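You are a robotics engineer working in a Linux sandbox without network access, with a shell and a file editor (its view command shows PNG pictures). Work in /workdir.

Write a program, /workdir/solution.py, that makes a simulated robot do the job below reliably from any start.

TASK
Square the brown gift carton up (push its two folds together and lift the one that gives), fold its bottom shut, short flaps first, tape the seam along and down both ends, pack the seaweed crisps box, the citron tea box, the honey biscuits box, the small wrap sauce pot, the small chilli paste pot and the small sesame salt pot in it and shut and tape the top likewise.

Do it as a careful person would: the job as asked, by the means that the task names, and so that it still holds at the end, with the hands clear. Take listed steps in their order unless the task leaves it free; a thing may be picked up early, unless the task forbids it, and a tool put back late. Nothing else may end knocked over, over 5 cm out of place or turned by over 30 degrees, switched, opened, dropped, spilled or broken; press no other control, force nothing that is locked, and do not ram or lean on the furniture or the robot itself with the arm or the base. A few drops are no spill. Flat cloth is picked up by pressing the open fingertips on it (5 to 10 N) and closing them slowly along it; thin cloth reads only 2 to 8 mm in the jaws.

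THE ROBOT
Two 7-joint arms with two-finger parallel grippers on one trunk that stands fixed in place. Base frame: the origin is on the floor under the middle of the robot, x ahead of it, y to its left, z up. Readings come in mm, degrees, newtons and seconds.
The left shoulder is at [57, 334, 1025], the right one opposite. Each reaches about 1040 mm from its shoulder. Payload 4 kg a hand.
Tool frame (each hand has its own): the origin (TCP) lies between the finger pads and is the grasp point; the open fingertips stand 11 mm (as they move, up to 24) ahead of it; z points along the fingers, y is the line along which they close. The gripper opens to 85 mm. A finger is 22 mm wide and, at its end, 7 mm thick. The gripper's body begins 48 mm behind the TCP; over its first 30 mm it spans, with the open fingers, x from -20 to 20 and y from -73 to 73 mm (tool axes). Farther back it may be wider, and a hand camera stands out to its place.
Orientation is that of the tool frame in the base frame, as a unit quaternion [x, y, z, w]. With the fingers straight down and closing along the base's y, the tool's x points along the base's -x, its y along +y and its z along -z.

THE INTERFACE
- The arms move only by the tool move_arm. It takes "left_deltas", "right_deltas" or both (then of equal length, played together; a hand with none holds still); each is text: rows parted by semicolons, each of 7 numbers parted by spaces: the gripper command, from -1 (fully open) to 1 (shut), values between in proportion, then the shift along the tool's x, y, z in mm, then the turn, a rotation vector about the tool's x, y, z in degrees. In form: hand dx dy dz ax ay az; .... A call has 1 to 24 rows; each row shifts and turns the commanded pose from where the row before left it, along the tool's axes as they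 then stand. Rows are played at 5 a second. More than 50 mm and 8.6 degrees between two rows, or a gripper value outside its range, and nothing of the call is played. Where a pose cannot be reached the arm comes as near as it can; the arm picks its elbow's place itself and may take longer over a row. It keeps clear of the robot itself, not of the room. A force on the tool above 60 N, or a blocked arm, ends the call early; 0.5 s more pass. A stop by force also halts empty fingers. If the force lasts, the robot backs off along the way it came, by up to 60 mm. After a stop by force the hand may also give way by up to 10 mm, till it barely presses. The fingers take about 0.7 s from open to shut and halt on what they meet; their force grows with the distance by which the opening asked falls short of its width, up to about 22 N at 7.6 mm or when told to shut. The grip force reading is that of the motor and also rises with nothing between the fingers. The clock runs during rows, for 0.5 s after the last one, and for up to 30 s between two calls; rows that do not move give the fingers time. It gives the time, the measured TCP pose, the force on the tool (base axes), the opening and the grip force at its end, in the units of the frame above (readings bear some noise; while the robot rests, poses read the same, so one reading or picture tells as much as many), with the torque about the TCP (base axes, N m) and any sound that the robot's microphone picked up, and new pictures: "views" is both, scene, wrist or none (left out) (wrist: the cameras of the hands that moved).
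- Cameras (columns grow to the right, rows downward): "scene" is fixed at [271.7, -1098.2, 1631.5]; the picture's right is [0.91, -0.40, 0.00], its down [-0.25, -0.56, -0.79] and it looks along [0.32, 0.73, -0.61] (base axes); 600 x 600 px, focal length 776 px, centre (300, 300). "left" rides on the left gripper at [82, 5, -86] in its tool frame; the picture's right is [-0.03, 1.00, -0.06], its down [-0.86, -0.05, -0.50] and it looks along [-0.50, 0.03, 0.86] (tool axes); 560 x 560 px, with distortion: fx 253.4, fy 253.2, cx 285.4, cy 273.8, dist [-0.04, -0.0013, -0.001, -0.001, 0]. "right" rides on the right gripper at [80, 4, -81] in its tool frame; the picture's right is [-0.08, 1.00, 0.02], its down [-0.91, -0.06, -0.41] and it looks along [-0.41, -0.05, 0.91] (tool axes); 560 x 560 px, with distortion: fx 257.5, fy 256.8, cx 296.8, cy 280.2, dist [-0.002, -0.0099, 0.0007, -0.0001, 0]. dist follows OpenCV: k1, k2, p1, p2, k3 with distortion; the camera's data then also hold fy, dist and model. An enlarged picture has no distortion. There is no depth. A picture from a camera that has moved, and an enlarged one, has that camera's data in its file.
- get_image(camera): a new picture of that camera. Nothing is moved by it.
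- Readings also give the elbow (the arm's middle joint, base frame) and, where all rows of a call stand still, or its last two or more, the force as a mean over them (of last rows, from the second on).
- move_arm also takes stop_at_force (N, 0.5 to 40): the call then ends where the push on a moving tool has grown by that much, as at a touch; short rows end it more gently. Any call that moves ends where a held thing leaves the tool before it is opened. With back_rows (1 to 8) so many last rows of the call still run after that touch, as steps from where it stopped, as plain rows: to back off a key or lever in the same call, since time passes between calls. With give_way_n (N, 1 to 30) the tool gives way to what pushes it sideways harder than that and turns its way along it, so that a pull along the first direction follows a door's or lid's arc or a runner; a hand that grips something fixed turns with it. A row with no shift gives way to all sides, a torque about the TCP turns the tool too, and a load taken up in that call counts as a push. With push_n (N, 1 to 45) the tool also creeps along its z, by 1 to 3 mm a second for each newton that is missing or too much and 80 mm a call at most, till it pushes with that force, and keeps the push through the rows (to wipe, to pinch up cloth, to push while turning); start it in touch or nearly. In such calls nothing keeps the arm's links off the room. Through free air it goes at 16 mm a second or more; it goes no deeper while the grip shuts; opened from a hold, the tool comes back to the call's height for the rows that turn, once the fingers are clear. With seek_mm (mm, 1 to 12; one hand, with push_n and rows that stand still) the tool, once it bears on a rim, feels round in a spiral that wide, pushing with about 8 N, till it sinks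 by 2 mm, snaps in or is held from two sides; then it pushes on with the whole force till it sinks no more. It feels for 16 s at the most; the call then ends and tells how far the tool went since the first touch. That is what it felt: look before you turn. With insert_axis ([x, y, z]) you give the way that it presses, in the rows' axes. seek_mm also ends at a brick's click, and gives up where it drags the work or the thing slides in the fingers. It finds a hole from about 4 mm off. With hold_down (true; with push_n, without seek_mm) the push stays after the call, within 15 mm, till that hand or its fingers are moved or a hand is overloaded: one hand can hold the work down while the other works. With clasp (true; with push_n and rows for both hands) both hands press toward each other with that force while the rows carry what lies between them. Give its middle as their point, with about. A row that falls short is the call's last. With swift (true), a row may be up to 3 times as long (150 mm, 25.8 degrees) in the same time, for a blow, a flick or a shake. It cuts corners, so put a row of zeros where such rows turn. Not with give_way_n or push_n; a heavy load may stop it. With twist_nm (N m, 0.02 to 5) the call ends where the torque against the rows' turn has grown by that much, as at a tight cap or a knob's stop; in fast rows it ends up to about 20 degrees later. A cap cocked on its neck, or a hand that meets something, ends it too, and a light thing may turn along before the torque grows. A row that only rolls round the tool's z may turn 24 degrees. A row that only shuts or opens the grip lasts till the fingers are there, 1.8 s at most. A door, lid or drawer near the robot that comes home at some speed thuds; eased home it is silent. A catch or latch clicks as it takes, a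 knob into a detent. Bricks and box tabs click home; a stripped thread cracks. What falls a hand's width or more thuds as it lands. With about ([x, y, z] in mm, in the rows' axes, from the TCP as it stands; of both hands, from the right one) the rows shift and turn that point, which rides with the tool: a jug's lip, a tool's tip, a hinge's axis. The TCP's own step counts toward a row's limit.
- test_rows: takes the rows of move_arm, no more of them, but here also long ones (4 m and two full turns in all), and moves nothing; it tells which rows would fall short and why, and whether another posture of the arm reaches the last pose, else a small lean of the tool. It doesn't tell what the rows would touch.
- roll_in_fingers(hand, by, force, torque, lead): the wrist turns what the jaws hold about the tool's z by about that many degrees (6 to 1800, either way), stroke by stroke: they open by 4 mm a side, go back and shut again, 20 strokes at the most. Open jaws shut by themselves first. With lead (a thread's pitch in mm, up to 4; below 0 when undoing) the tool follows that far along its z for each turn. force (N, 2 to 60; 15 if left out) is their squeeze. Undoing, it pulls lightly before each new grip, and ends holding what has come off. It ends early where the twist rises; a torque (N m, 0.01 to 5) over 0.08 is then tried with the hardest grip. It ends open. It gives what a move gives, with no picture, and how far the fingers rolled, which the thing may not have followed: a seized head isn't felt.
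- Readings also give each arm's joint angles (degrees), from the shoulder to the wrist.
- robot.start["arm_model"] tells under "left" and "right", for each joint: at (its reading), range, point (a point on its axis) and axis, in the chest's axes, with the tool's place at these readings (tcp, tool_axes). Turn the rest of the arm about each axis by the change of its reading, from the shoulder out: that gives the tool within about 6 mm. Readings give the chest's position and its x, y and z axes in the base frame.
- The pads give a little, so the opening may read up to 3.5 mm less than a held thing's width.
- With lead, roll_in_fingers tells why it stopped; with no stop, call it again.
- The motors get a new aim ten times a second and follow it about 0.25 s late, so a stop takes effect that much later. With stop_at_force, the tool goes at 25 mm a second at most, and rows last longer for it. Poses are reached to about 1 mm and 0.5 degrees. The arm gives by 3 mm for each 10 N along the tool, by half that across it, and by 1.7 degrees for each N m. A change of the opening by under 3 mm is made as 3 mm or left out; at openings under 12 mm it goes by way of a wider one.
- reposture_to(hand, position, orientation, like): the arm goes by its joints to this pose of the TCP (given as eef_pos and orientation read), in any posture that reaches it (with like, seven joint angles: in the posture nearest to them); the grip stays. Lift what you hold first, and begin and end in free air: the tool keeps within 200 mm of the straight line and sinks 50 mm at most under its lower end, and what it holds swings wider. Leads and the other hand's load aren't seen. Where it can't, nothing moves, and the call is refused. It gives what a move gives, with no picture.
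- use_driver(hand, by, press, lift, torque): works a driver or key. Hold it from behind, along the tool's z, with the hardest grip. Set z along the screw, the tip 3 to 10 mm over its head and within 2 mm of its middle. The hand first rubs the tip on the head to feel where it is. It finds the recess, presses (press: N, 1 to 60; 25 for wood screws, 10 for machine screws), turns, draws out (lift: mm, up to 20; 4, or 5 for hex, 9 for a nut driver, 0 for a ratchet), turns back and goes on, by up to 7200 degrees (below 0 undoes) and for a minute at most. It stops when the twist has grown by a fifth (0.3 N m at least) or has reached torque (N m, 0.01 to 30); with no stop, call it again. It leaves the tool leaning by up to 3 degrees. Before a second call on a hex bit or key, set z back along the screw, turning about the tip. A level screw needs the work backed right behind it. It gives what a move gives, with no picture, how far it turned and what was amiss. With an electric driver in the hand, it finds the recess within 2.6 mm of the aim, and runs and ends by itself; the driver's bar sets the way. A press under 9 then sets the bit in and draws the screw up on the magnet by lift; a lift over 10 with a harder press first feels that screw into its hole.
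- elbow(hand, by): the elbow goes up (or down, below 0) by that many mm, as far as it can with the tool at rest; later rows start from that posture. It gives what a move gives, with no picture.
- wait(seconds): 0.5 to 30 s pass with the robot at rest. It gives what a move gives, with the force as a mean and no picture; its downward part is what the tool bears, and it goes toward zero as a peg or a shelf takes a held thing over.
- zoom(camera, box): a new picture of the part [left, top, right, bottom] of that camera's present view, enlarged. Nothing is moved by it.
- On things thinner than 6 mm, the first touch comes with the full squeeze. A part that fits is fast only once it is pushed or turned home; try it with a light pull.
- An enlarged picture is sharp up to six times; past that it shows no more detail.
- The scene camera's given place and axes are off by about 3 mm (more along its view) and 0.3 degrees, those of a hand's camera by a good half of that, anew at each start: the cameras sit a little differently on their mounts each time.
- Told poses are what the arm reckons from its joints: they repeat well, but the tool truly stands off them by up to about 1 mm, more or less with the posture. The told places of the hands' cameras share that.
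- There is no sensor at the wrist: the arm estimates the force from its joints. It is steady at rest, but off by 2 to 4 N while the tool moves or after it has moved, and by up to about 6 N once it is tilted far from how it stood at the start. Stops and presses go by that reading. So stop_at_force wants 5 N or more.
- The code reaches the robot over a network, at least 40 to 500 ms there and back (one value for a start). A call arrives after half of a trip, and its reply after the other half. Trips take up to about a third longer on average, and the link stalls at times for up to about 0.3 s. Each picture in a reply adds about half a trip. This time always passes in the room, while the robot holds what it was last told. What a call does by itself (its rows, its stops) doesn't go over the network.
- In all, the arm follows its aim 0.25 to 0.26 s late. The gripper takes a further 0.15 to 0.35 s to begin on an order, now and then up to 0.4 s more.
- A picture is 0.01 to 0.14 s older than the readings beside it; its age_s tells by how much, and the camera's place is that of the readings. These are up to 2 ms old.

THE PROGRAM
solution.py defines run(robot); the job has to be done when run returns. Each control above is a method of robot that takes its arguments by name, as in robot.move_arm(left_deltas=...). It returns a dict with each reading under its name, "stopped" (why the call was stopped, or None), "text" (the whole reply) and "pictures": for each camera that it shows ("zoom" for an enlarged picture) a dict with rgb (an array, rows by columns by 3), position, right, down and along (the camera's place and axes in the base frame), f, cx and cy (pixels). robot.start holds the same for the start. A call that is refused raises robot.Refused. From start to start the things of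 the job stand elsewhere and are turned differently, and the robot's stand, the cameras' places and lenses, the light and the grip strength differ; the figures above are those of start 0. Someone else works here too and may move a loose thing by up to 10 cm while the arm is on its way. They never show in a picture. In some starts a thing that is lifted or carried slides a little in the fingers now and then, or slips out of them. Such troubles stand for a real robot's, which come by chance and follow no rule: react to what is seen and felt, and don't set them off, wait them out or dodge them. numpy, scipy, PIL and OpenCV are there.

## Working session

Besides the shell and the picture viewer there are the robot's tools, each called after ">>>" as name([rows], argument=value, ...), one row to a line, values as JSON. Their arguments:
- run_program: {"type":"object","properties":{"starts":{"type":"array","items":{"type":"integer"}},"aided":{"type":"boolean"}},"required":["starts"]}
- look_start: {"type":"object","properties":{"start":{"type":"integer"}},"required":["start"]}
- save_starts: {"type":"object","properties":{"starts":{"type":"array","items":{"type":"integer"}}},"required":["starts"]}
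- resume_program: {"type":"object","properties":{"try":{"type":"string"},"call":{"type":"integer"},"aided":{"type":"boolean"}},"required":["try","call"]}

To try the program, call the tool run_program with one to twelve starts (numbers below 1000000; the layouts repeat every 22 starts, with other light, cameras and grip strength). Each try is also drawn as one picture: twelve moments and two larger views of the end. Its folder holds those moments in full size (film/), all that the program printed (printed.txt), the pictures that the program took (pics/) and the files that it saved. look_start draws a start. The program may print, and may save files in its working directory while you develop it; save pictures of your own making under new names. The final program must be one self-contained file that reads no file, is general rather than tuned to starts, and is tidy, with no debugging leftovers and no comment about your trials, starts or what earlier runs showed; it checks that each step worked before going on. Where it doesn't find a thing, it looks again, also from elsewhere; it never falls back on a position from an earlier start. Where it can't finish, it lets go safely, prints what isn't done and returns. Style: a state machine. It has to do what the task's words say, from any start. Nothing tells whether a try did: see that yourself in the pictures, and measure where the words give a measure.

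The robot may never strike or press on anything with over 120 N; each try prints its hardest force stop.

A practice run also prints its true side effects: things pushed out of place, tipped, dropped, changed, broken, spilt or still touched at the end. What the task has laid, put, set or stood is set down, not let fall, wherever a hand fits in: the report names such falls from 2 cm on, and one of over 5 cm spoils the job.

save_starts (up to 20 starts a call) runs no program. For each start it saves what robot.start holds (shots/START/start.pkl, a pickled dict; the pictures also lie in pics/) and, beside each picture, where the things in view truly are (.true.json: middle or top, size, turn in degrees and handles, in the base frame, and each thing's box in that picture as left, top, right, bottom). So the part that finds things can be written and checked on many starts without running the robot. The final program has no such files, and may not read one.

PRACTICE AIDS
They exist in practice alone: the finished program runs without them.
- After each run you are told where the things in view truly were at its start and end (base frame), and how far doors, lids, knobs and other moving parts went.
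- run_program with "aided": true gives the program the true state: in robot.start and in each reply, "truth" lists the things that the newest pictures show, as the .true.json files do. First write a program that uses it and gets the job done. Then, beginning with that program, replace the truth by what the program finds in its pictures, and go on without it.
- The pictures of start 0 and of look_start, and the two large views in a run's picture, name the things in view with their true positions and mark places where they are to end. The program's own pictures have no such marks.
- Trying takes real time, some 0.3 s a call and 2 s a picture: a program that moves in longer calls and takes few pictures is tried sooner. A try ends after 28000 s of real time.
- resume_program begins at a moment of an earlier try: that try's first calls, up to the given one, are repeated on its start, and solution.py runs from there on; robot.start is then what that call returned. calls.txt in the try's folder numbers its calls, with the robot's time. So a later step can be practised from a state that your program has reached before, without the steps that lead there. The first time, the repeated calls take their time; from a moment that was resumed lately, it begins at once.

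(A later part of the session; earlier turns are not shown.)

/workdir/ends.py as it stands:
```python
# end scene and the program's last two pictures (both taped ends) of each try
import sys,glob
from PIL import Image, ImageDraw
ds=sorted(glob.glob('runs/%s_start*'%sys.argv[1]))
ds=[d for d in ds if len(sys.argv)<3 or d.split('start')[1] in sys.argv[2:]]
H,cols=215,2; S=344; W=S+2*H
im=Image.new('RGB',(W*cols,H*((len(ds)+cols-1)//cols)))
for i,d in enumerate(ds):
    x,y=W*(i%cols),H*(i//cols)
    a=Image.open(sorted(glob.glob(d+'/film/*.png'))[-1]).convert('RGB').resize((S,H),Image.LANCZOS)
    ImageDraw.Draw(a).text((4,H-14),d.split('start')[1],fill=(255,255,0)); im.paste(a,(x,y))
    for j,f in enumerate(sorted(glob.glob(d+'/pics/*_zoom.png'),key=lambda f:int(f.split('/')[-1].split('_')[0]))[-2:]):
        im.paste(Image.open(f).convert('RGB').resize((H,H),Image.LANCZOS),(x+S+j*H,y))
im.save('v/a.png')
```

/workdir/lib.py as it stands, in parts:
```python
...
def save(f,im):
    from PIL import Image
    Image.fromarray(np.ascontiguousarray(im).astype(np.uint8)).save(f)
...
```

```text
truly, at the start (base frame, mm): brown gift carton middle [652.0, -208.0, 746.0], turned -114.0 degrees; seaweed crisps box middle [686.0, 15.0, 767.0], turned 169.0 degrees; brown gift carton inside top [616.0, -192.0, 828.0], turned -114.0 degrees; citron tea box middle [705.0, 95.0, 767.0], turned 72.0 degrees; honey biscuits box middle [715.0, 174.0, 767.0], turned 158.0 degrees; small wrap sauce pot middle [633.0, 105.0, 767.0], turned -6.0 degrees; small chilli paste pot middle [620.0, 214.0, 767.0], turned -63.0 degrees; small sesame salt pot middle [609.0, 29.0, 767.0], turned 37.0 degrees; brown gift carton back bottom flap middle [509.0, -319.0, 756.0], turned to 0.0 degrees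 (shut 90.0, open 0.0); brown gift carton front bottom flap middle [573.0, -173.0, 746.0], turned to 0.0 degrees (shut 90.0, open 0.0); brown gift carton left bottom flap middle [587.0, -152.0, 753.0], turned to 0.0 degrees (shut 90.0, open 0.0); brown gift carton right bottom flap middle [502.0, -344.0, 749.0], turned to -0.0 degrees (shut 90.0, open 0.0); brown gift carton back wall middle [587.0, -354.0, 756.0], turned to 178.0 degrees (shut 90.0, open 0.0); goods tray middle [665.0, 112.0, 751.0], turned 171.0 degrees; brown gift carton left wall middle [662.0, -185.0, 753.0], turned to 2.0 degrees (shut 90.0, open 0.0); brown gift carton right wall middle [577.0, -377.0, 749.0], turned to 2.0 degrees (shut 90.0, open 0.0)
truly, at the end (base frame, mm): brown gift carton middle [732.0, -249.0, 792.0], turned -91.0 degrees; seaweed crisps box middle [650.0, -252.0, 804.0], turned 179.0 degrees; brown gift carton inside top [650.0, -247.0, 752.0], turned -91.0 degrees; citron tea box middle [651.0, -190.0, 806.0], turned -1.0 degrees; honey biscuits box middle [650.0, -307.0, 806.0], turned -2.0 degrees; small wrap sauce pot middle [651.0, -187.0, 770.0], turned 107.0 degrees; small chilli paste pot middle [650.0, -312.0, 770.0], turned 136.0 degrees; small sesame salt pot middle [652.0, -248.0, 768.0], turned -81.0 degrees; red tape gun middle [592.0, -567.0, 774.0], turned 8.0 degrees; brown gift carton right top flap middle [647.0, -316.0, 834.0], turned to 90.0 degrees (shut 90.0, open 0.0); brown gift carton right wall middle [647.0, -356.0, 792.0], turned to 88.0 degrees (shut 90.0, open 0.0); brown gift carton back top flap middle [609.0, -251.0, 838.0], turned to 90.3 degrees (shut 90.0, open 0.0); brown gift carton back wall middle [568.0, -250.0, 792.0],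 turned to 92.0 degrees (shut 90.0, open 0.0); brown gift carton front top flap middle [691.0, -248.0, 838.0], turned to 90.3 degrees (shut 90.0, open 0.0)
truly, parts that move: brown gift carton back bottom flap turns from 90 (shut) to 0 (open) degrees: 0 at the start, 0 to 90.3 on the way, 90 at the end; brown gift carton front bottom flap turns from 90 (shut) to 0 (open) degrees: 0 at the start, -0.2 to 90.3 on the way, 90 at the end; brown gift carton left bottom flap turns from 90 (shut) to 0 (open) degrees: 0 at the start, 0 to 91.2 on the way, 89.7 at the end; brown gift carton right bottom flap turns from 90 (shut) to 0 (open) degrees: -0 at the start, -0 to 91.3 on the way, 89.7 at the end; brown gift carton back wall turns from 90 (shut) to 0 (open) degrees: 178 at the start, 45 to 178 on the way, 92 at the end; brown gift carton left wall turns from 90 (shut) to 0 (open) degrees: 2 at the start, 2 to 90.8 on the way, 88 at the end; brown gift carton right wall turns from 90 (shut) to 0 (open) degrees: 2 at the start, 2 to 135 on the way, 88 at the end; brown gift carton back top flap turns from 90 (shut) to 0 (open) degrees: 0 at the start, 0 to 90.3 on the way, 90.3 at the end
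The carton is packed, shut and taped.

start 227: the program ran to its end; ended at 1181 s after 517 calls; force stops 0; side effects: none; picture: runs/125_start227/film.png
truly, at the start (base frame, mm): brown gift carton middle [610.0, -384.0, 743.0], turned -76.0 degrees; seaweed crisps box middle [621.0, 26.0, 763.0], turned -165.0 degrees; brown gift carton inside top [571.0, -394.0, 824.0], turned -76.0 degrees; citron tea box middle [737.0, -97.0, 763.0], turned -163.0 degrees; honey biscuits box middle [678.0, -35.0, 763.0], turned 167.0 degrees; small wrap sauce pot middle [800.0, -19.0, 763.0], turned 4.0 degrees; small chilli paste pot middle [694.0, 86.0, 763.0], turned 31.0 degrees; small sesame salt pot middle [732.0, 24.0, 763.0], turned -8.0 degrees; brown gift carton left bottom flap middle [524.0, -379.0, 749.0], turned to 0.0 degrees (shut 90.0, open 0.0); brown gift carton front bottom flap middle [526.0, -405.0, 743.0], turned to 0.0 degrees (shut 90.0, open 0.0); brown gift carton left wall middle [604.0, -360.0, 749.0], turned to 2.0 degrees (shut 90.0, open 0.0); brown gift carton left top flap middle [684.0, -341.0, 749.0], turned to 0.0 degrees (shut 90.0, open 0.0); brown gift carton back bottom flap middle [563.0, -560.0, 752.0], turned to 0.0 degrees (shut 90.0, open 0.0); brown gift carton front top flap middle [694.0, -364.0, 743.0], turned to 0.0 degrees (shut 90.0, open 0.0); brown gift carton back wall middle [647.0, -540.0, 752.0], turned to 178.0 degrees (shut 90.0, open 0.0); brown gift carton right bottom flap middle [573.0, -584.0, 746.0], turned to -0.0 degrees (shut 90.0, open 0.0)
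truly, at the end (base frame, mm): brown gift carton middle [730.0, -343.0, 788.0], turned -91.0 degrees; seaweed crisps box middle [648.0, -405.0, 802.0], turned -1.0 degrees; brown gift carton inside top [648.0, -341.0, 749.0], turned -91.0 degrees; citron tea box middle [650.0, -344.0, 798.0], turned -1.0 degrees; honey biscuits box middle [649.0, -286.0, 802.0], turned 179.0 degrees; small wrap sauce pot middle [650.0, -344.0, 762.0], turned -114.0 degrees; small chilli paste pot middle [648.0, -407.0, 766.0], turned -135.0 degrees; small sesame salt pot middle [650.0, -285.0, 766.0], turned 10.0 degrees; brown gift carton right top flap middle [645.0, -410.0, 830.0], turned to 90.0 degrees (shut 90.0, open 0.0); brown gift carton back top flap middle [607.0, -346.0, 834.0], turned to 90.1 degrees (shut 90.0, open 0.0); brown gift carton right wall middle [646.0, -451.0, 788.0], turned to 88.0 degrees (shut 90.0, open 0.0); brown gift carton back wall middle [566.0, -345.0, 788.0], turned to 92.0 degrees (shut 90.0, open 0.0); brown gift carton front top flap middle [689.0, -342.0, 834.0], turned to 90.3 degrees (shut 90.0, open 0.0); brown gift carton left top flap middle [650.0, -278.0, 830.0], turned to 90.0 degrees (shut 90.0, open 0.0)
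truly, parts that move: brown gift carton left bottom flap turns from 90 (shut) to 0 (open) degrees: 0 at the start, 0 to 92 on the way, 89.7 at the end; brown gift carton front bottom flap turns from 90 (shut) to 0 (open) degrees: 0 at the start, -0.4 to 90.3 on the way, 90 at the end; brown gift carton left wall turns from 90 (shut) to 0 (open) degrees: 2 at the start, 2 to 91.4 on the way, 88 at the end; brown gift carton left top flap turns from 90 (shut) to 0 (open) degrees: 0 at the start, 0 to 92.9 on the way, 90 at the end; brown gift carton back bottom flap turns from 90 (shut) to 0 (open) degrees: 0 at the start, 0 to 90.3 on the way, 90 at the end; brown gift carton front top flap turns from 90 (shut) to 0 (open) degrees: 0 at the start, 0 to 90.3 on the way, 90.3 at the end; brown gift carton back wall turns from 90 (shut) to 0 (open) degrees: 178 at the start, 45 to 178 on the way, 92 at the end; brown gift carton right bottom flap turns from 90 (shut) to 0 (open) degrees: -0 at the start, -0 to 92.2 on the way, 89.7 at the end
The carton is packed, shut and taped.

start 228: the program ran to its end; ended at 1245 s after 545 calls; force stops 0; side effects: none; picture: runs/125_start228/film.png
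truly, at the start (base frame, mm): brown gift carton middle [687.0, -163.0, 737.0], turned -72.0 degrees; seaweed crisps box middle [600.0, 79.0, 757.0], turned -58.0 degrees; brown gift carton inside top [649.0, -175.0, 819.0], turned -72.0 degrees; citron tea box middle [760.0, 137.0, 757.0], turned 104.0 degrees; honey biscuits box middle [676.0, 100.0, 757.0], turned -23.0 degrees; small wrap sauce pot middle [716.0, 214.0, 757.0], turned -25.0 degrees; small chilli paste pot middle [566.0, 147.0, 757.0], turned 158.0 degrees; small sesame salt pot middle [649.0, 175.0, 757.0], turned 66.0 degrees; brown gift carton left bottom flap middle [601.0, -164.0, 744.0], turned to 0.0 degrees (shut 90.0, open 0.0); brown gift carton front bottom flap middle [605.0, -189.0, 737.0], turned to 0.0 degrees (shut 90.0, open 0.0); brown gift carton left wall middle [679.0, -139.0, 744.0], turned to 2.0 degrees (shut 90.0, open 0.0); goods tray middle [672.0, 141.0, 741.0], turned 113.0 degrees; brown gift carton back bottom flap middle [654.0, -341.0, 747.0], turned to 0.0 degrees (shut 90.0, open 0.0); brown gift carton left top flap middle [757.0, -113.0, 744.0], turned to 0.0 degrees (shut 90.0, open 0.0); brown gift carton front top flap middle [769.0, -136.0, 737.0], turned to 0.0 degrees (shut 90.0, open 0.0); brown gift carton back wall middle [736.0, -315.0, 747.0], turned to 178.0 degrees (shut 90.0, open 0.0)
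truly, at the end (base frame, mm): brown gift carton middle [749.0, -220.0, 783.0], turned -92.0 degrees; seaweed crisps box middle [668.0, -221.0, 793.0], turned -2.0 degrees; brown gift carton inside top [668.0, -217.0, 743.0], turned -92.0 degrees; citron tea box middle [666.0, -279.0, 797.0], turned -2.0 degrees; honey biscuits box middle [669.0, -160.0, 797.0], turned -3.0 degrees; small wrap sauce pot middle [667.0, -280.0, 761.0], turned -28.0 degrees; small chilli paste pot middle [668.0, -220.0, 757.0], turned -79.0 degrees; small sesame salt pot middle [671.0, -158.0, 761.0], turned 93.0 degrees; brown gift carton right top flap middle [664.0, -286.0, 825.0], turned to 90.0 degrees (shut 90.0, open 0.0); brown gift carton right wall middle [663.0, -327.0, 783.0], turned to 88.0 degrees (shut 90.0, open 0.0); brown gift carton back top flap middle [626.0, -221.0, 828.0], turned to 90.3 degrees (shut 90.0, open 0.0)
truly, parts that move: brown gift carton left bottom flap turns from 90 (shut) to 0 (open) degrees: 0 at the start, 0 to 91.9 on the way, 89.7 at the end; brown gift carton front bottom flap turns from 90 (shut) to 0 (open) degrees: 0 at the start, -0.3 to 90.3 on the way, 90 at the end; brown gift carton left wall turns from 90 (shut) to 0 (open) degrees: 2 at the start, 2 to 90.9 on the way, 88 at the end; brown gift carton back bottom flap turns from 90 (shut) to 0 (open) degrees: 0 at the start, 0 to 90.3 on the way, 90 at the end; brown gift carton left top flap turns from 90 (shut) to 0 (open) degrees: 0 at the start, 0 to 92.5 on the way, 90 at the end; brown gift carton front top flap turns from 90 (shut) to 0 (open) degrees: 0 at the start, -0.9 to 90.3 on the way, 90.3 at the end; brown gift carton back wall turns from 90 (shut) to 0 (open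) degrees: 178 at the start, 45 to 178 on the way, 92 at the end; brown gift carton right bottom flap turns from 90 (shut) to 0 (open) degrees: -0 at the start, -0 to 92.1 on the way, 89.7 at the end
The carton is packed, shut and taped.

start 229: the program ran to its end; ended at 1279 s after 534 calls; force stops 0; side effects: none; picture: runs/125_start229/film.png
truly, at the start (base frame, mm): brown gift carton middle [675.0, -173.0, 741.0], turned -97.0 degrees; seaweed crisps box middle [777.0, 211.0, 761.0], turned -18.0 degrees; brown gift carton inside top [636.0, -169.0, 822.0], turned -97.0 degrees; citron tea box middle [727.0, 53.0, 761.0], turned -28.0 degrees; honey biscuits box middle [749.0, 130.0, 761.0], turned -37.0 degrees; small wrap sauce pot middle [668.0, 153.0, 761.0], turned -44.0 degrees; small chilli paste pot middle [619.0, 62.0, 761.0], turned 106.0 degrees; small sesame salt pot middle [692.0, 221.0, 761.0], turned 54.0 degrees; brown gift carton left bottom flap middle [596.0, -139.0, 747.0], turned to 0.0 degrees (shut 90.0, open 0.0); brown gift carton front bottom flap middle [590.0, -163.0, 741.0], turned to 0.0 degrees (shut 90.0, open 0.0); brown gift carton back bottom flap middle [570.0, -322.0, 750.0], turned to 0.0 degrees (shut 90.0, open 0.0); brown gift carton left wall middle [678.0, -148.0, 747.0], turned to 2.0 degrees (shut 90.0, open 0.0); brown gift carton back wall middle [656.0, -332.0, 750.0], turned to 178.0 degrees (shut 90.0, open 0.0); goods tray middle [705.0, 133.0, 745.0], turned 162.0 degrees; brown gift carton left top flap middle [760.0, -158.0, 747.0], turned to 0.0 degrees (shut 90.0, open 0.0); brown gift carton front top flap middle [761.0, -184.0, 741.0], turned to 0.0 degrees (shut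 90.0, open 0.0)
truly, at the end (base frame, mm): brown gift carton middle [746.0, -214.0, 786.0], turned -92.0 degrees; seaweed crisps box middle [664.0, -273.0, 800.0], turned 178.0 degrees; brown gift carton inside top [665.0, -212.0, 747.0], turned -92.0 degrees; citron tea box middle [665.0, -215.0, 798.0], turned 179.0 degrees; honey biscuits box middle [667.0, -156.0, 800.0], turned -2.0 degrees; small wrap sauce pot middle [667.0, -153.0, 764.0], turned 27.0 degrees; small chilli paste pot middle [667.0, -213.0, 762.0], turned -84.0 degrees; small sesame salt pot middle [663.0, -277.0, 764.0], turned -15.0 degrees; brown gift carton right top flap middle [661.0, -281.0, 828.0], turned to 90.0 degrees (shut 90.0, open 0.0); red tape gun middle [692.0, -532.0, 768.0], turned -10.0 degrees; brown gift carton right wall middle [661.0, -321.0, 786.0], turned to 88.0 degrees (shut 90.0, open 0.0); brown gift carton back top flap middle [623.0, -216.0, 832.0], turned to 90.3 degrees (shut 90.0, open 0.0)
truly, parts that move: brown gift carton left bottom flap turns from 90 (shut) to 0 (open) degrees: 0 at the start, 0 to 91.6 on the way, 89.7 at the end; brown gift carton front bottom flap turns from 90 (shut) to 0 (open) degrees: 0 at the start, -0.2 to 90.3 on the way, 90 at the end; brown gift carton back bottom flap turns from 90 (shut) to 0 (open) degrees: 0 at the start, 0 to 90.3 on the way, 90 at the end; brown gift carton left wall turns from 90 (shut) to 0 (open) degrees: 2 at the start, 2 to 90.9 on the way, 88 at the end; brown gift carton back wall turns from 90 (shut) to 0 (open) degrees: 178 at the start, 45 to 178 on the way, 92 at the end; brown gift carton left top flap turns from 90 (shut) to 0 (open) degrees: 0 at the start, 0 to 92.5 on the way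, 90 at the end; brown gift carton front top flap turns from 90 (shut) to 0 (open) degrees: 0 at the start, -0.8 to 90.3 on the way, 90.3 at the end; brown gift carton back top flap turns from 90 (shut) to 0 (open) degrees: 0 at the start, 0 to 90.3 on the way, 90.3 at the end
Trouble in roll_over: the carton is not where it was
The carton is packed, shut and taped.

start 230: the program ran to its end; ended at 1223 s after 550 calls; force stops 0; side effects: none; picture: runs/125_start230/film.png
truly, at the start (base frame, mm): brown gift carton middle [675.0, -108.0, 734.0], turned -112.0 degrees; seaweed crisps box middle [807.0, 122.0, 754.0], turned 82.0 degrees; brown gift carton inside top [639.0, -94.0, 815.0], turned -112.0 degrees; citron tea box middle [652.0, 158.0, 754.0], turned 76.0 degrees; honey biscuits box middle [730.0, 124.0, 754.0], turned 165.0 degrees; small wrap sauce pot middle [632.0, 75.0, 754.0], turned -100.0 degrees; small chilli paste pot middle [791.0, 31.0, 754.0], turned 107.0 degrees; small sesame salt pot middle [704.0, 48.0, 754.0], turned -167.0 degrees; brown gift carton back bottom flap middle [536.0, -225.0, 743.0], turned to 0.0 degrees (shut 90.0, open 0.0); brown gift carton right bottom flap middle [530.0, -249.0, 737.0], turned to -0.0 degrees (shut 90.0, open 0.0); goods tray middle [713.0, 104.0, 738.0], turned -107.0 degrees; brown gift carton front bottom flap middle [595.0, -76.0, 734.0], turned to 0.0 degrees (shut 90.0, open 0.0); brown gift carton left bottom flap middle [608.0, -54.0, 740.0], turned to 0.0 degrees (shut 90.0, open 0.0); brown gift carton back wall middle [616.0, -257.0, 743.0], turned to 178.0 degrees (shut 90.0, open 0.0); brown gift carton right wall middle [606.0, -280.0, 737.0],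 turned to 2.0 degrees (shut 90.0, open 0.0); brown gift carton left wall middle [685.0, -85.0, 740.0], turned to 2.0 degrees (shut 90.0, open 0.0)
truly, at the end (base frame, mm): brown gift carton middle [729.0, -191.0, 779.0], turned -86.0 degrees; seaweed crisps box middle [647.0, -201.0, 789.0], turned 4.0 degrees; brown gift carton inside top [647.0, -197.0, 740.0], turned -86.0 degrees; citron tea box middle [652.0, -260.0, 793.0], turned 4.0 degrees; honey biscuits box middle [643.0, -139.0, 793.0], turned -176.0 degrees; small wrap sauce pot middle [652.0, -258.0, 757.0], turned 110.0 degrees; small sesame salt pot middle [644.0, -141.0, 757.0], turned -132.0 degrees; red tape gun middle [658.0, -484.0, 761.0], turned 2.0 degrees; brown gift carton right top flap middle [651.0, -266.0, 821.0], turned to 90.0 degrees (shut 90.0, open 0.0); brown gift carton right wall middle [655.0, -306.0, 779.0], turned to 88.0 degrees (shut 90.0, open 0.0); brown gift carton back top flap middle [607.0, -205.0, 825.0], turned to 90.3 degrees (shut 90.0, open 0.0)
truly, parts that move: brown gift carton back bottom flap turns from 90 (shut) to 0 (open) degrees: 0 at the start, 0 to 90.3 on the way, 90 at the end; brown gift carton right bottom flap turns from 90 (shut) to 0 (open) degrees: -0 at the start, -0 to 91.7 on the way, 89.7 at the end; brown gift carton front bottom flap turns from 90 (shut) to 0 (open) degrees: 0 at the start, -0.8 to 90.3 on the way, 90 at the end; brown gift carton left bottom flap turns from 90 (shut) to 0 (open) degrees: 0 at the start, 0 to 92 on the way, 89.7 at the end; brown gift carton back wall turns from 90 (shut) to 0 (open) degrees: 178 at the start, 45 to 178 on the way, 92 at the end; brown gift carton right wall turns from 90 (shut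) to 0 (open) degrees: 2 at the start, 2 to 135 on the way, 88 at the end; brown gift carton left wall turns from 90 (shut) to 0 (open) degrees: 2 at the start, 2 to 90.4 on the way, 88 at the end; brown gift carton right top flap turns from 90 (shut) to 0 (open) degrees: -0 at the start, -0 to 91 on the way, 90 at the end
The carton is packed, shut and taped.

start 231: the program ran to its end; ended at 1166 s after 482 calls; force stops 0; side effects: none; picture: runs/125_start231/film.png
truly, at the start (base frame, mm): brown gift carton middle [685.0, -283.0, 745.0], turned -112.0 degrees; seaweed crisps box middle [799.0, 54.0, 765.0], turned 89.0 degrees; brown gift carton inside top [649.0, -269.0, 827.0], turned -112.0 degrees; citron tea box middle [715.0, 46.0, 765.0], turned -54.0 degrees; honey biscuits box middle [622.0, 28.0, 765.0], turned 100.0 degrees; small wrap sauce pot middle [713.0, -57.0, 765.0], turned -65.0 degrees; small chilli paste pot middle [641.0, -47.0, 765.0], turned 47.0 degrees; small sesame salt pot middle [797.0, -29.0, 765.0], turned -39.0 degrees; brown gift carton front bottom flap middle [605.0, -251.0, 745.0], turned to 0.0 degrees (shut 90.0, open 0.0); brown gift carton left bottom flap middle [618.0, -230.0, 752.0], turned to 0.0 degrees (shut 90.0, open 0.0); brown gift carton back bottom flap middle [546.0, -400.0, 755.0], turned to 0.0 degrees (shut 90.0, open 0.0); goods tray middle [718.0, 3.0, 749.0], turned -85.0 degrees; brown gift carton left wall middle [695.0, -260.0, 752.0], turned to 2.0 degrees (shut 90.0, open 0.0); brown gift carton back wall middle [626.0, -432.0, 755.0], turned to 178.0 degrees (shut 90.0, open 0.0); brown gift carton left top flap middle [771.0, -291.0, 752.0], turned to 0.0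 degrees (shut 90.0, open 0.0); brown gift carton front top flap middle [766.0, -315.0, 745.0], turned to 0.0 degrees (shut 90.0, open 0.0)
truly, at the end (base frame, mm): brown gift carton middle [738.0, -317.0, 791.0], turned -92.0 degrees; seaweed crisps box middle [655.0, -378.0, 805.0], turned -1.0 degrees; brown gift carton inside top [656.0, -315.0, 751.0], turned -92.0 degrees; citron tea box middle [657.0, -259.0, 805.0], turned -2.0 degrees; honey biscuits box middle [656.0, -318.0, 801.0], turned -2.0 degrees; small wrap sauce pot middle [658.0, -318.0, 765.0], turned -153.0 degrees; small chilli paste pot middle [658.0, -257.0, 769.0], turned 9.0 degrees; small sesame salt pot middle [655.0, -378.0, 769.0], turned -179.0 degrees; brown gift carton right top flap middle [653.0, -384.0, 833.0], turned to 90.0 degrees (shut 90.0, open 0.0); brown gift carton back top flap middle [615.0, -319.0, 836.0], turned to 90.3 degrees (shut 90.0, open 0.0); brown gift carton right wall middle [653.0, -425.0, 791.0], turned to 88.0 degrees (shut 90.0, open 0.0); brown gift carton back wall middle [574.0, -318.0, 791.0], turned to 92.0 degrees (shut 90.0, open 0.0); red tape gun middle [651.0, -646.0, 772.0], turned -29.0 degrees; brown gift carton front top flap middle [697.0, -316.0, 836.0], turned to 90.3 degrees (shut 90.0, open 0.0); brown gift carton left top flap middle [659.0, -252.0, 833.0], turned to 90.0 degrees (shut 90.0, open 0.0); brown gift carton back bottom flap middle [615.0, -319.0, 745.0], turned to 90.0 degrees (shut 90.0, open 0.0)
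truly, parts that move: brown gift carton front bottom flap turns from 90 (shut) to 0 (open) degrees: 0 at the start, -0.1 to 90.3 on the way, 90 at the end; brown gift carton left bottom flap turns from 90 (shut) to 0 (open) degrees: 0 at the start, 0 to 91.8 on the way, 89.7 at the end; brown gift carton back bottom flap turns from 90 (shut) to 0 (open) degrees: 0 at the start, 0 to 90.3 on the way, 90 at the end; brown gift carton left wall turns from 90 (shut) to 0 (open) degrees: 2 at the start, 2 to 91 on the way, 88 at the end; brown gift carton back wall turns from 90 (shut) to 0 (open) degrees: 178 at the start, 45 to 178 on the way, 92 at the end; brown gift carton left top flap turns from 90 (shut) to 0 (open) degrees: 0 at the start, 0 to 92 on the way, 90 at the end; brown gift carton front top flap turns from 90 (shut) to 0 (open) degrees: 0 at the start, -0.8 to 90.3 on the way, 90.3 at the end; brown gift carton back top flap turns from 90 (shut) to 0 (open) degrees: 0 at the start, 0 to 90.3 on the way, 90.3 at the end
The carton is packed, shut and taped.

start 232: the program ran to its end; ended at 1202 s after 522 calls; force stops 0; side effects: none; picture: runs/125_start232/film.png
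truly, at the start (base frame, mm): brown gift carton middle [654.0, -176.0, 739.0], turned -71.0 degrees; seaweed crisps box middle [630.0, 191.0, 759.0], turned 29.0 degrees; brown gift carton inside top [617.0, -189.0, 820.0], turned -71.0 degrees; citron tea box middle [643.0, 108.0, 759.0], turned -21.0 degrees; honey biscuits box middle [646.0, 34.0, 759.0], turned -4.0 degrees; small wrap sauce pot middle [554.0, 78.0, 759.0], turned -7.0 degrees; small chilli paste pot middle [536.0, 157.0, 759.0], turned 1.0 degrees; small sesame salt pot middle [564.0, 9.0, 759.0], turned 171.0 degrees; goods tray middle [600.0, 100.0, 743.0], turned -171.0 degrees; brown gift carton left bottom flap middle [568.0, -179.0, 745.0], turned to 0.0 degrees (shut 90.0, open 0.0); brown gift carton front bottom flap middle [573.0, -204.0, 739.0], turned to 0.0 degrees (shut 90.0, open 0.0); brown gift carton left wall middle [646.0, -152.0, 745.0], turned to 2.0 degrees (shut 90.0, open 0.0); brown gift carton back bottom flap middle [625.0, -355.0, 748.0], turned to 0.0 degrees (shut 90.0, open 0.0); brown gift carton right bottom flap middle [637.0, -377.0, 741.0], turned to -0.0 degrees (shut 90.0, open 0.0); brown gift carton left top flap middle [724.0, -125.0, 745.0], turned to 0.0 degrees (shut 90.0, open 0.0); brown gift carton back wall middle [707.0, -327.0, 748.0], turned to 178.0 degrees (shut 90.0, open 0.0)
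truly, at the end (base frame, mm): brown gift carton middle [736.0, -254.0, 784.0], turned -92.0 degrees; seaweed crisps box middle [649.0, -315.0, 798.0], turned 177.0 degrees; brown gift carton inside top [654.0, -250.0, 745.0], turned -92.0 degrees; citron tea box middle [654.0, -196.0, 798.0], turned -3.0 degrees; honey biscuits box middle [653.0, -255.0, 794.0], turned 178.0 degrees; small wrap sauce pot middle [655.0, -192.0, 762.0], turned 72.0 degrees; small chilli paste pot middle [650.0, -317.0, 762.0], turned -94.0 degrees; small sesame salt pot middle [655.0, -253.0, 758.0], turned 169.0 degrees; brown gift carton right top flap middle [650.0, -319.0, 826.0], turned to 90.0 degrees (shut 90.0, open 0.0); brown gift carton right wall middle [650.0, -360.0, 784.0], turned to 88.0 degrees (shut 90.0, open 0.0); brown gift carton back top flap middle [613.0, -254.0, 830.0], turned to 90.3 degrees (shut 90.0, open 0.0); brown gift carton back wall middle [572.0, -253.0, 784.0], turned to 92.0 degrees (shut 90.0, open 0.0)
truly, parts that move: brown gift carton left bottom flap turns from 90 (shut) to 0 (open) degrees: 0 at the start, 0 to 92 on the way, 89.7 at the end; brown gift carton front bottom flap turns from 90 (shut) to 0 (open) degrees: 0 at the start, -0.2 to 90.3 on the way, 90 at the end; brown gift carton left wall turns from 90 (shut) to 0 (open) degrees: 2 at the start, 2 to 91.5 on the way, 88 at the end; brown gift carton back bottom flap turns from 90 (shut) to 0 (open) degrees: 0 at the start, 0 to 90.3 on the way, 90 at the end; brown gift carton right bottom flap turns from 90 (shut) to 0 (open) degrees: -0 at the start, -0 to 92.1 on the way, 89.7 at the end; brown gift carton left top flap turns from 90 (shut) to 0 (open) degrees: 0 at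 the start, 0 to 92 on the way, 90 at the end; brown gift carton back wall turns from 90 (shut) to 0 (open) degrees: 178 at the start, 45 to 178 on the way, 92 at the end; brown gift carton right wall turns from 90 (shut) to 0 (open) degrees: 2 at the start, 2 to 135 on the way, 88 at the end
The carton is packed, shut and taped.

start 233: the program ran to its end; ended at 1209 s after 519 calls; force stops 0; side effects: none; picture: runs/125_start233/film.png
truly, at the start (base frame, mm): brown gift carton middle [646.0, -16.0, 739.0], turned -79.0 degrees; seaweed crisps box middle [583.0, 181.0, 759.0], turned 112.0 degrees; brown gift carton inside top [607.0, -24.0, 820.0], turned -79.0 degrees; citron tea box middle [748.0, 171.0, 759.0], turned -89.0 degrees; honey biscuits box middle [648.0, 179.0, 759.0], turned 108.0 degrees; small wrap sauce pot middle [592.0, 265.0, 759.0], turned 16.0 degrees; small chilli paste pot middle [762.0, 264.0, 759.0], turned 179.0 degrees; small sesame salt pot middle [686.0, 263.0, 759.0], turned -40.0 degrees; brown gift carton back bottom flap middle [592.0, -189.0, 748.0], turned to 0.0 degrees (shut 90.0, open 0.0); brown gift carton front bottom flap middle [561.0, -33.0, 739.0], turned to 0.0 degrees (shut 90.0, open 0.0); brown gift carton left bottom flap middle [560.0, -7.0, 745.0], turned to 0.0 degrees (shut 90.0, open 0.0); brown gift carton right bottom flap middle [600.0, -213.0, 741.0], turned to -0.0 degrees (shut 90.0, open 0.0); brown gift carton back wall middle [676.0, -173.0, 748.0], turned to 178.0 degrees (shut 90.0, open 0.0); brown gift carton left wall middle [641.0, 9.0, 745.0], turned to 2.0 degrees (shut 90.0, open 0.0); brown gift carton right wall middle [681.0, -198.0, 741.0], turned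 to 2.0 degrees (shut 90.0, open 0.0); brown gift carton back top flap middle [761.0, -156.0, 748.0], turned to 0.0 degrees (shut 90.0, open 0.0)
truly, at the end (base frame, mm): brown gift carton middle [738.0, -84.0, 784.0], turned -88.0 degrees; seaweed crisps box middle [659.0, -152.0, 798.0], turned 2.0 degrees; brown gift carton inside top [657.0, -88.0, 745.0], turned -88.0 degrees; citron tea box middle [657.0, -90.0, 794.0], turned -178.0 degrees; honey biscuits box middle [654.0, -34.0, 798.0], turned -178.0 degrees; small wrap sauce pot middle [656.0, -31.0, 762.0], turned 73.0 degrees; small chilli paste pot middle [660.0, -153.0, 762.0], turned 102.0 degrees; small sesame salt pot middle [655.0, -90.0, 758.0], turned 35.0 degrees
truly, parts that move: brown gift carton back bottom flap turns from 90 (shut) to 0 (open) degrees: 0 at the start, 0 to 90.3 on the way, 90 at the end; brown gift carton front bottom flap turns from 90 (shut) to 0 (open) degrees: 0 at the start, -0.4 to 90.3 on the way, 90 at the end; brown gift carton left bottom flap turns from 90 (shut) to 0 (open) degrees: 0 at the start, 0 to 92.1 on the way, 89.7 at the end; brown gift carton right bottom flap turns from 90 (shut) to 0 (open) degrees: -0 at the start, -0 to 91.1 on the way, 89.7 at the end; brown gift carton back wall turns from 90 (shut) to 0 (open) degrees: 178 at the start, 45 to 178 on the way, 92 at the end; brown gift carton left wall turns from 90 (shut) to 0 (open) degrees: 2 at the start, 2 to 91.4 on the way, 88 at the end; brown gift carton right wall turns from 90 (shut) to 0 (open) degrees: 2 at the start, 2 to 135 on the way, 88 at the end; brown gift carton back top flap turns from 90 (shut) to 0 (open) degrees: 0 at the start, -0.2 to 90.3 on the way, 90.3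 at the end
The carton is packed, shut and taped.

start 234: the program ran to its end; ended at 1497 s after 555 calls; force stops 0; side effects: none; picture: runs/125_start234/film.png
truly, at the start (base frame, mm): brown gift carton middle [681.0, -175.0, 733.0], turned -86.0 degrees; seaweed crisps box middle [611.0, 87.0, 753.0], turned -14.0 degrees; brown gift carton inside top [642.0, -177.0, 814.0], turned -86.0 degrees; citron tea box middle [665.0, 224.0, 753.0], turned -102.0 degrees; honey biscuits box middle [648.0, 145.0, 753.0], turned -5.0 degrees; small wrap sauce pot middle [729.0, 109.0, 753.0], turned 18.0 degrees; small chilli paste pot middle [746.0, 195.0, 753.0], turned 172.0 degrees; small sesame salt pot middle [692.0, 34.0, 753.0], turned -120.0 degrees; brown gift carton left bottom flap middle [597.0, -155.0, 739.0], turned to 0.0 degrees (shut 90.0, open 0.0); brown gift carton front bottom flap middle [595.0, -180.0, 733.0], turned to 0.0 degrees (shut 90.0, open 0.0); goods tray middle [677.0, 141.0, 737.0], turned -22.0 degrees; brown gift carton left wall middle [680.0, -150.0, 739.0], turned to 2.0 degrees (shut 90.0, open 0.0); brown gift carton back bottom flap middle [605.0, -340.0, 742.0], turned to 0.0 degrees (shut 90.0, open 0.0); brown gift carton right bottom flap middle [611.0, -365.0, 735.0], turned to -0.0 degrees (shut 90.0, open 0.0)
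truly, at the end (base frame, mm): brown gift carton middle [741.0, -220.0, 778.0], turned -91.0 degrees; seaweed crisps box middle [660.0, -223.0, 790.0], turned -1.0 degrees; brown gift carton inside top [659.0, -218.0, 739.0], turned -91.0 degrees; citron tea box middle [658.0, -282.0, 792.0], turned 178.0 degrees; honey biscuits box middle [661.0, -164.0, 792.0], turned -2.0 degrees; small wrap sauce pot middle [662.0, -160.0, 756.0], turned 95.0 degrees; small chilli paste pot middle [659.0, -284.0, 756.0], turned -28.0 degrees; small sesame salt pot middle [663.0, -218.0, 754.0], turned 132.0 degrees; brown gift carton right top flap middle [657.0, -287.0, 820.0], turned to 90.0 degrees (shut 90.0, open 0.0); brown gift carton right wall middle [657.0, -328.0, 778.0], turned to 88.0 degrees (shut 90.0, open 0.0); brown gift carton back top flap middle [618.0, -223.0, 824.0], turned to 90.3 degrees (shut 90.0, open 0.0)
truly, parts that move: brown gift carton left bottom flap turns from 90 (shut) to 0 (open) degrees: 0 at the start, 0 to 92.3 on the way, 89.7 at the end; brown gift carton front bottom flap turns from 90 (shut) to 0 (open) degrees: 0 at the start, -0.5 to 90.3 on the way, 90 at the end; brown gift carton left wall turns from 90 (shut) to 0 (open) degrees: 2 at the start, 2 to 91 on the way, 88 at the end; brown gift carton back bottom flap turns from 90 (shut) to 0 (open) degrees: 0 at the start, 0 to 90.3 on the way, 90 at the end; brown gift carton right bottom flap turns from 90 (shut) to 0 (open) degrees: -0 at the start, -0 to 91 on the way, 89.7 at the end; brown gift carton right wall turns from 90 (shut) to 0 (open) degrees: 2 at the start, 2 to 135 on the way, 88 at the end; brown gift carton back wall turns from 90 (shut) to 0 (open) degrees: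 178 at the start, 45 to 178 on the way, 92 at the end; brown gift carton right top flap turns from 90 (shut) to 0 (open) degrees: -0 at the start, -0 to 92.1 on the way, 90 at the end
The carton is packed, shut and taped.
```

```bash
cd /workdir && cmp solution.py sol_v17b.py && echo same && python3 ends.py 125 && ls -la v/a.png
```

```text
same
-rw-r--r-- 1 agent agent 2365150 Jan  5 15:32 v/a.png
```

View /workdir/v/a.png

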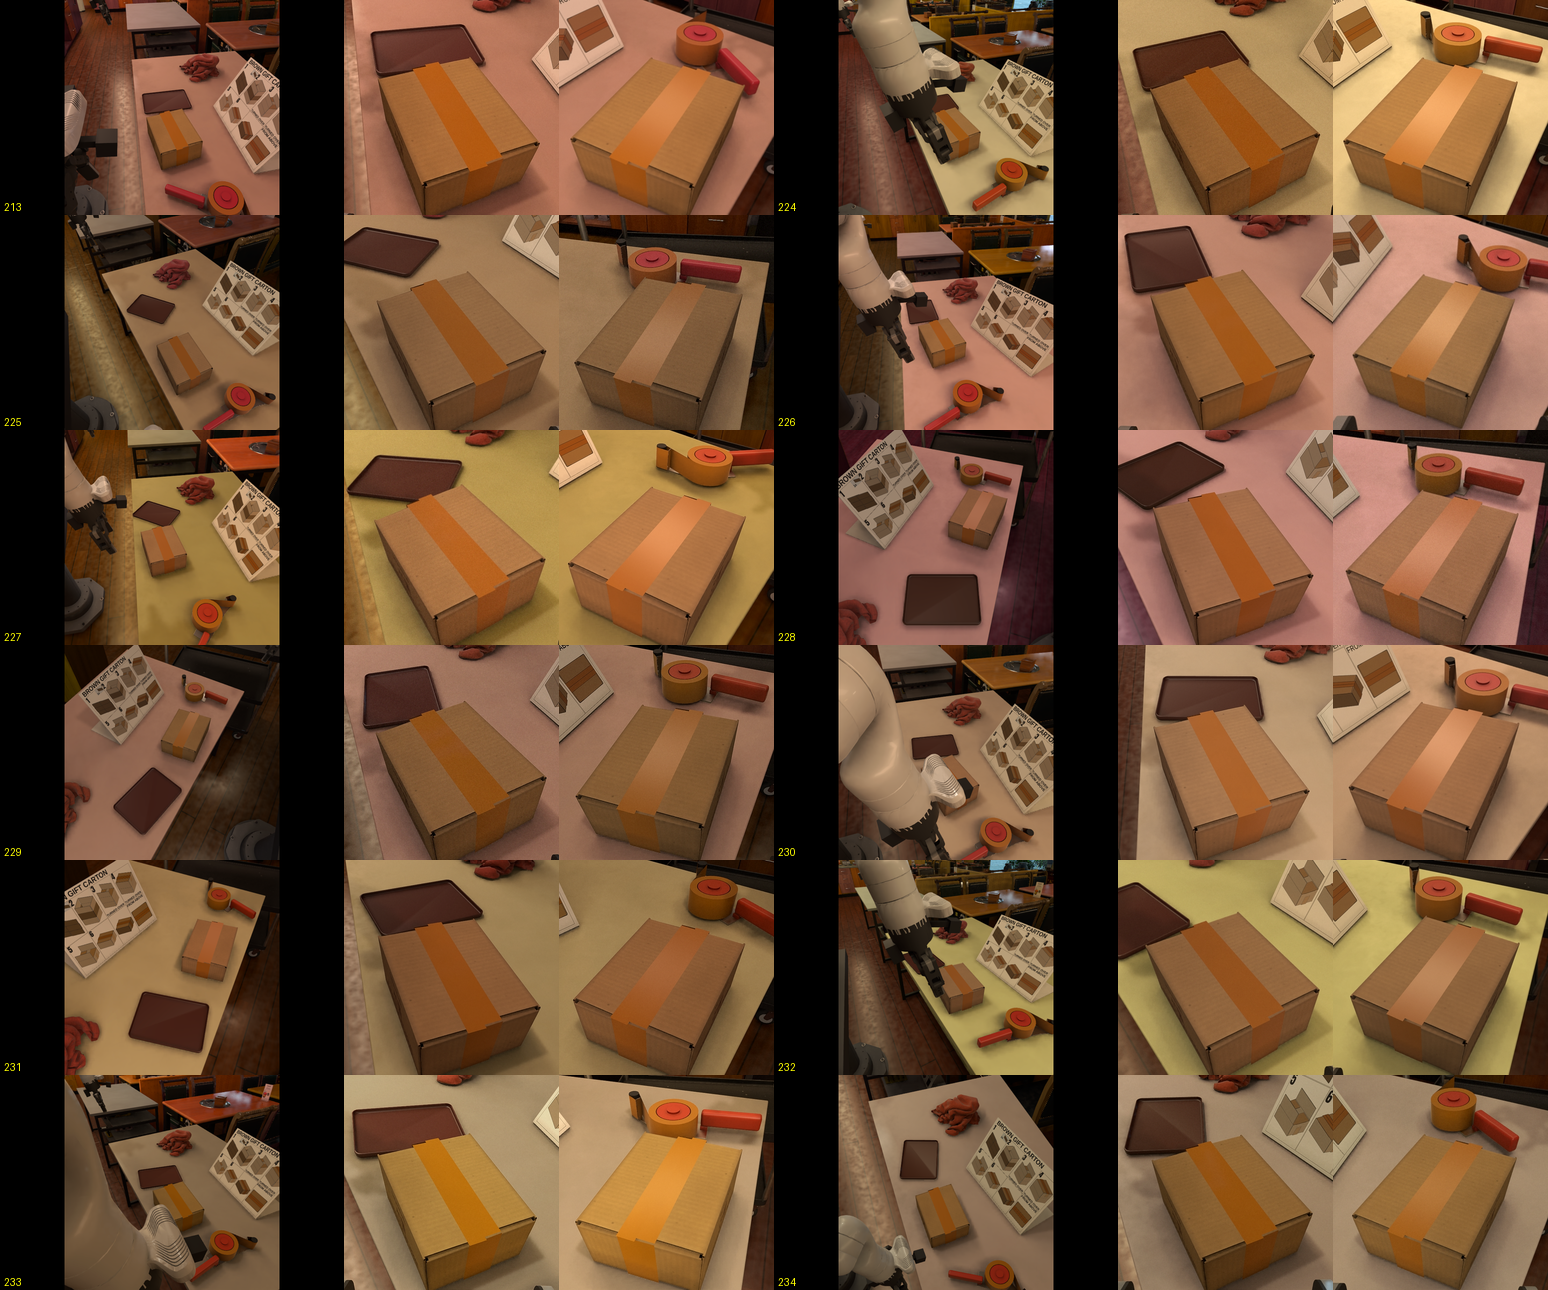

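```bash
cd /workdir && cat ends.py | head -30; ls -d */125* 2>/dev/null | head -20; ls -d *125* 2>/dev/null
```

```text
# end scene and the program's last two pictures (both taped ends) of each try
import sys,glob
from PIL import Image, ImageDraw
ds=sorted(glob.glob('runs/%s_start*'%sys.argv[1]))
ds=[d for d in ds if len(sys.argv)<3 or d.split('start')[1] in sys.argv[2:]]
H,cols=215,2; S=344; W=S+2*H
im=Image.new('RGB',(W*cols,H*((len(ds)+cols-1)//cols)))
for i,d in enumerate(ds):
    x,y=W*(i%cols),H*(i//cols)
    a=Image.open(sorted(glob.glob(d+'/film/*.png'))[-1]).convert('RGB').resize((S,H),Image.LANCZOS)
    ImageDraw.Draw(a).text((4,H-14),d.split('start')[1],fill=(255,255,0)); im.paste(a,(x,y))
    for j,f in enumerate(sorted(glob.glob(d+'/pics/*_zoom.png'),key=lambda f:int(f.split('/')[-1].split('_')[0]))[-2:]):
        im.paste(Image.open(f).convert('RGB').resize((H,H),Image.LANCZOS),(x+S+j*H,y))
im.save('v/a.png')
runs/125_start213
runs/125_start224
runs/125_start225
runs/125_start226
runs/125_start227
runs/125_start228
runs/125_start229
runs/125_start230
runs/125_start231
runs/125_start232
runs/125_start233
runs/125_start234
```

```bash
cd /workdir/runs/125_start230 && ls && cat printed.txt | tail -40 && ls pics/*.png | sed 's#pics/##' | sort -n | tr '\n' ' ' && ls film
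```

```text
calls.txt
film
film.png
pics
printed.txt
solution.py
The carton is packed, shut and taped.
000_left.png 000_right.png 000_scene.png 003_zoom.png 005_zoom.png 009_zoom.png 011_zoom.png 014_zoom.png 021_zoom.png 022_zoom.png 036_zoom.png 040_zoom.png 047_zoom.png 048_zoom.png 071_zoom.png 077_zoom.png 104_zoom.png 105_zoom.png 122_zoom.png 127_zoom.png 135_zoom.png 136_zoom.png 146_zoom.png 151_zoom.png 157_zoom.png 158_zoom.png 167_zoom.png 168_zoom.png 196_zoom.png 205_zoom.png 256_zoom.png 260_zoom.png 262_zoom.png 264_zoom.png 274_zoom.png 275_zoom.png 284_zoom.png 288_zoom.png 298_zoom.png 299_zoom.png 309_zoom.png 314_zoom.png 316_zoom.png 319_zoom.png 339_zoom.png 349_zoom.png 355_zoom.png 359_zoom.png 369_zoom.png 375_zoom.png 379_zoom.png 388_zoom.png 395_zoom.png 398_zoom.png 421_zoom.png 434_zoom.png 441_zoom.png 445_zoom.png 458_zoom.png 464_zoom.png 469_zoom.png 482_zoom.png 488_zoom.png 493_zoom.png 497_zoom.png 503_zoom.png 504_zoom.png 512_zoom.png 513_zoom.png 539_zoom.png 548_zoom.png 597_zoom.png 600_zoom.png 602_zoom.png 604_zoom.png 00_0s.png
01_45s.png
02_91s.png
03_136s.png
04_198s.png
05_284s.png
06_408s.png
07_566s.png
08_779s.png
09_911s.png
10_1066s.png
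11_1223s.png
```

```bash
cd /workdir && python3 - <<'E'
from PIL import Image, ImageDraw
d='runs/125_start230/pics/'
ns=[314,316,319,339,349,355,359,369,375,379,388,395,398,421,434,441,445,458,464,469,482,488,493,497]
S=260
im=Image.new('RGB',(S*6,S*4))
for i,n in enumerate(ns):
    a=Image.open(d+'%03d_zoom.png'%n).convert('RGB').resize((S,S),Image.LANCZOS)
    ImageDraw.Draw(a).text((4,4),str(n),fill=(0,255,0))
    im.paste(a,(S*(i%6),S*(i//6)))
im.save('v/pack230.png')
E
```

```text
(no output)
```

View /workdir/v/pack230.png

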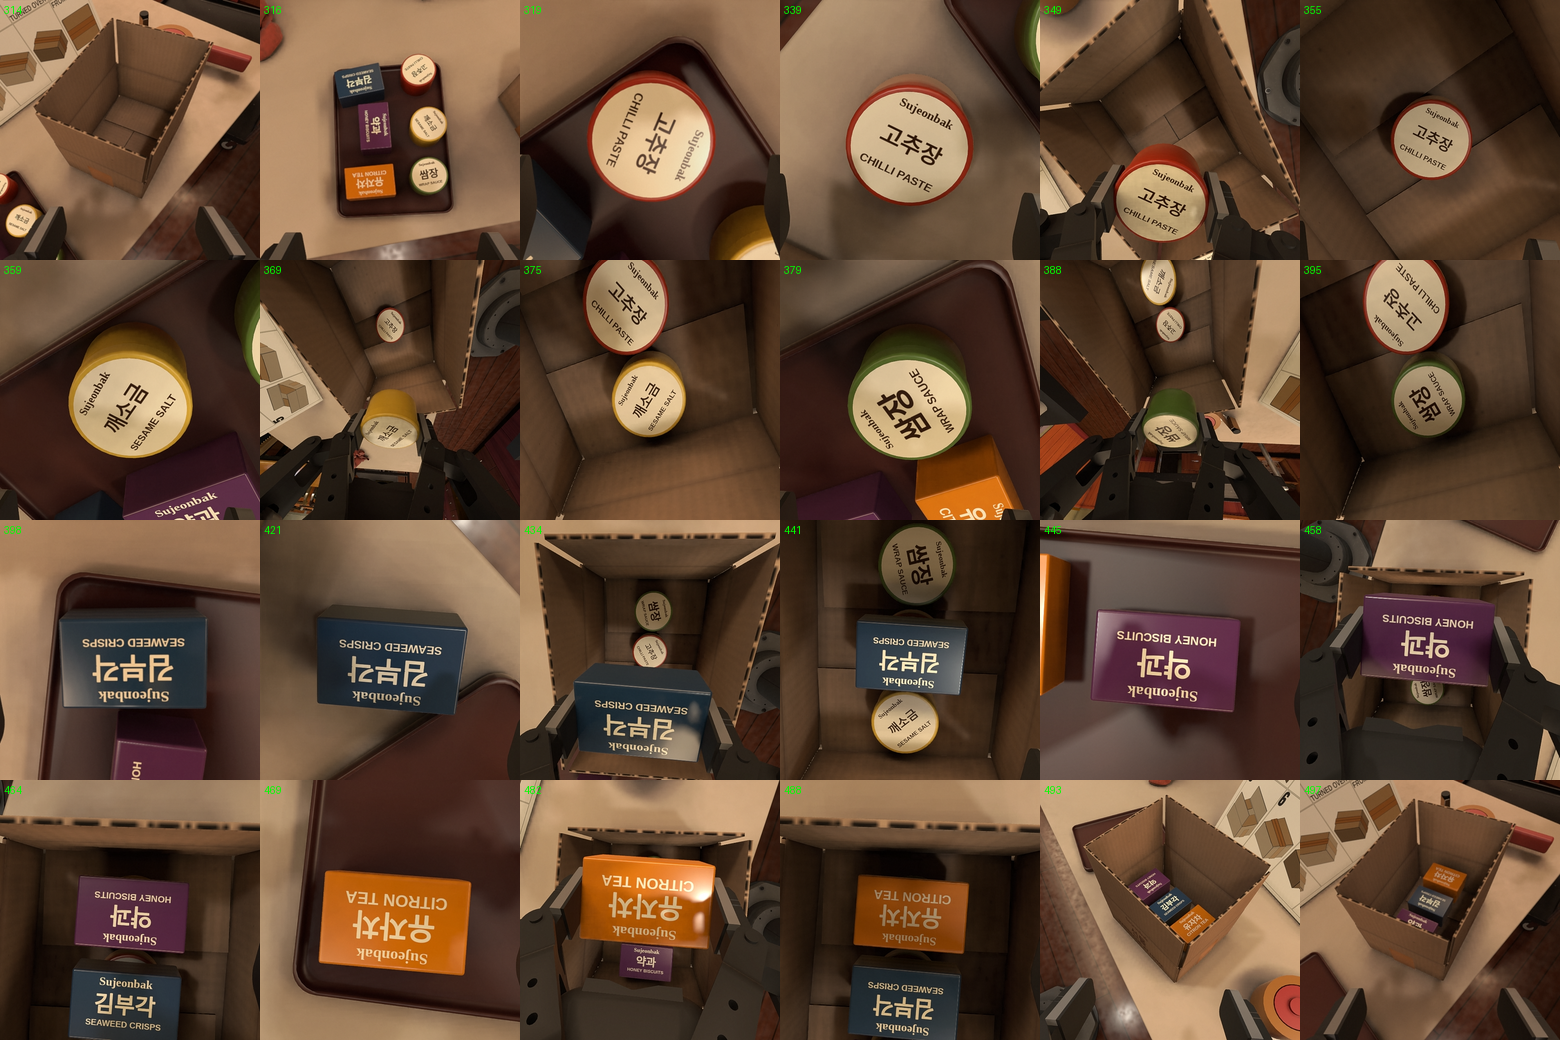

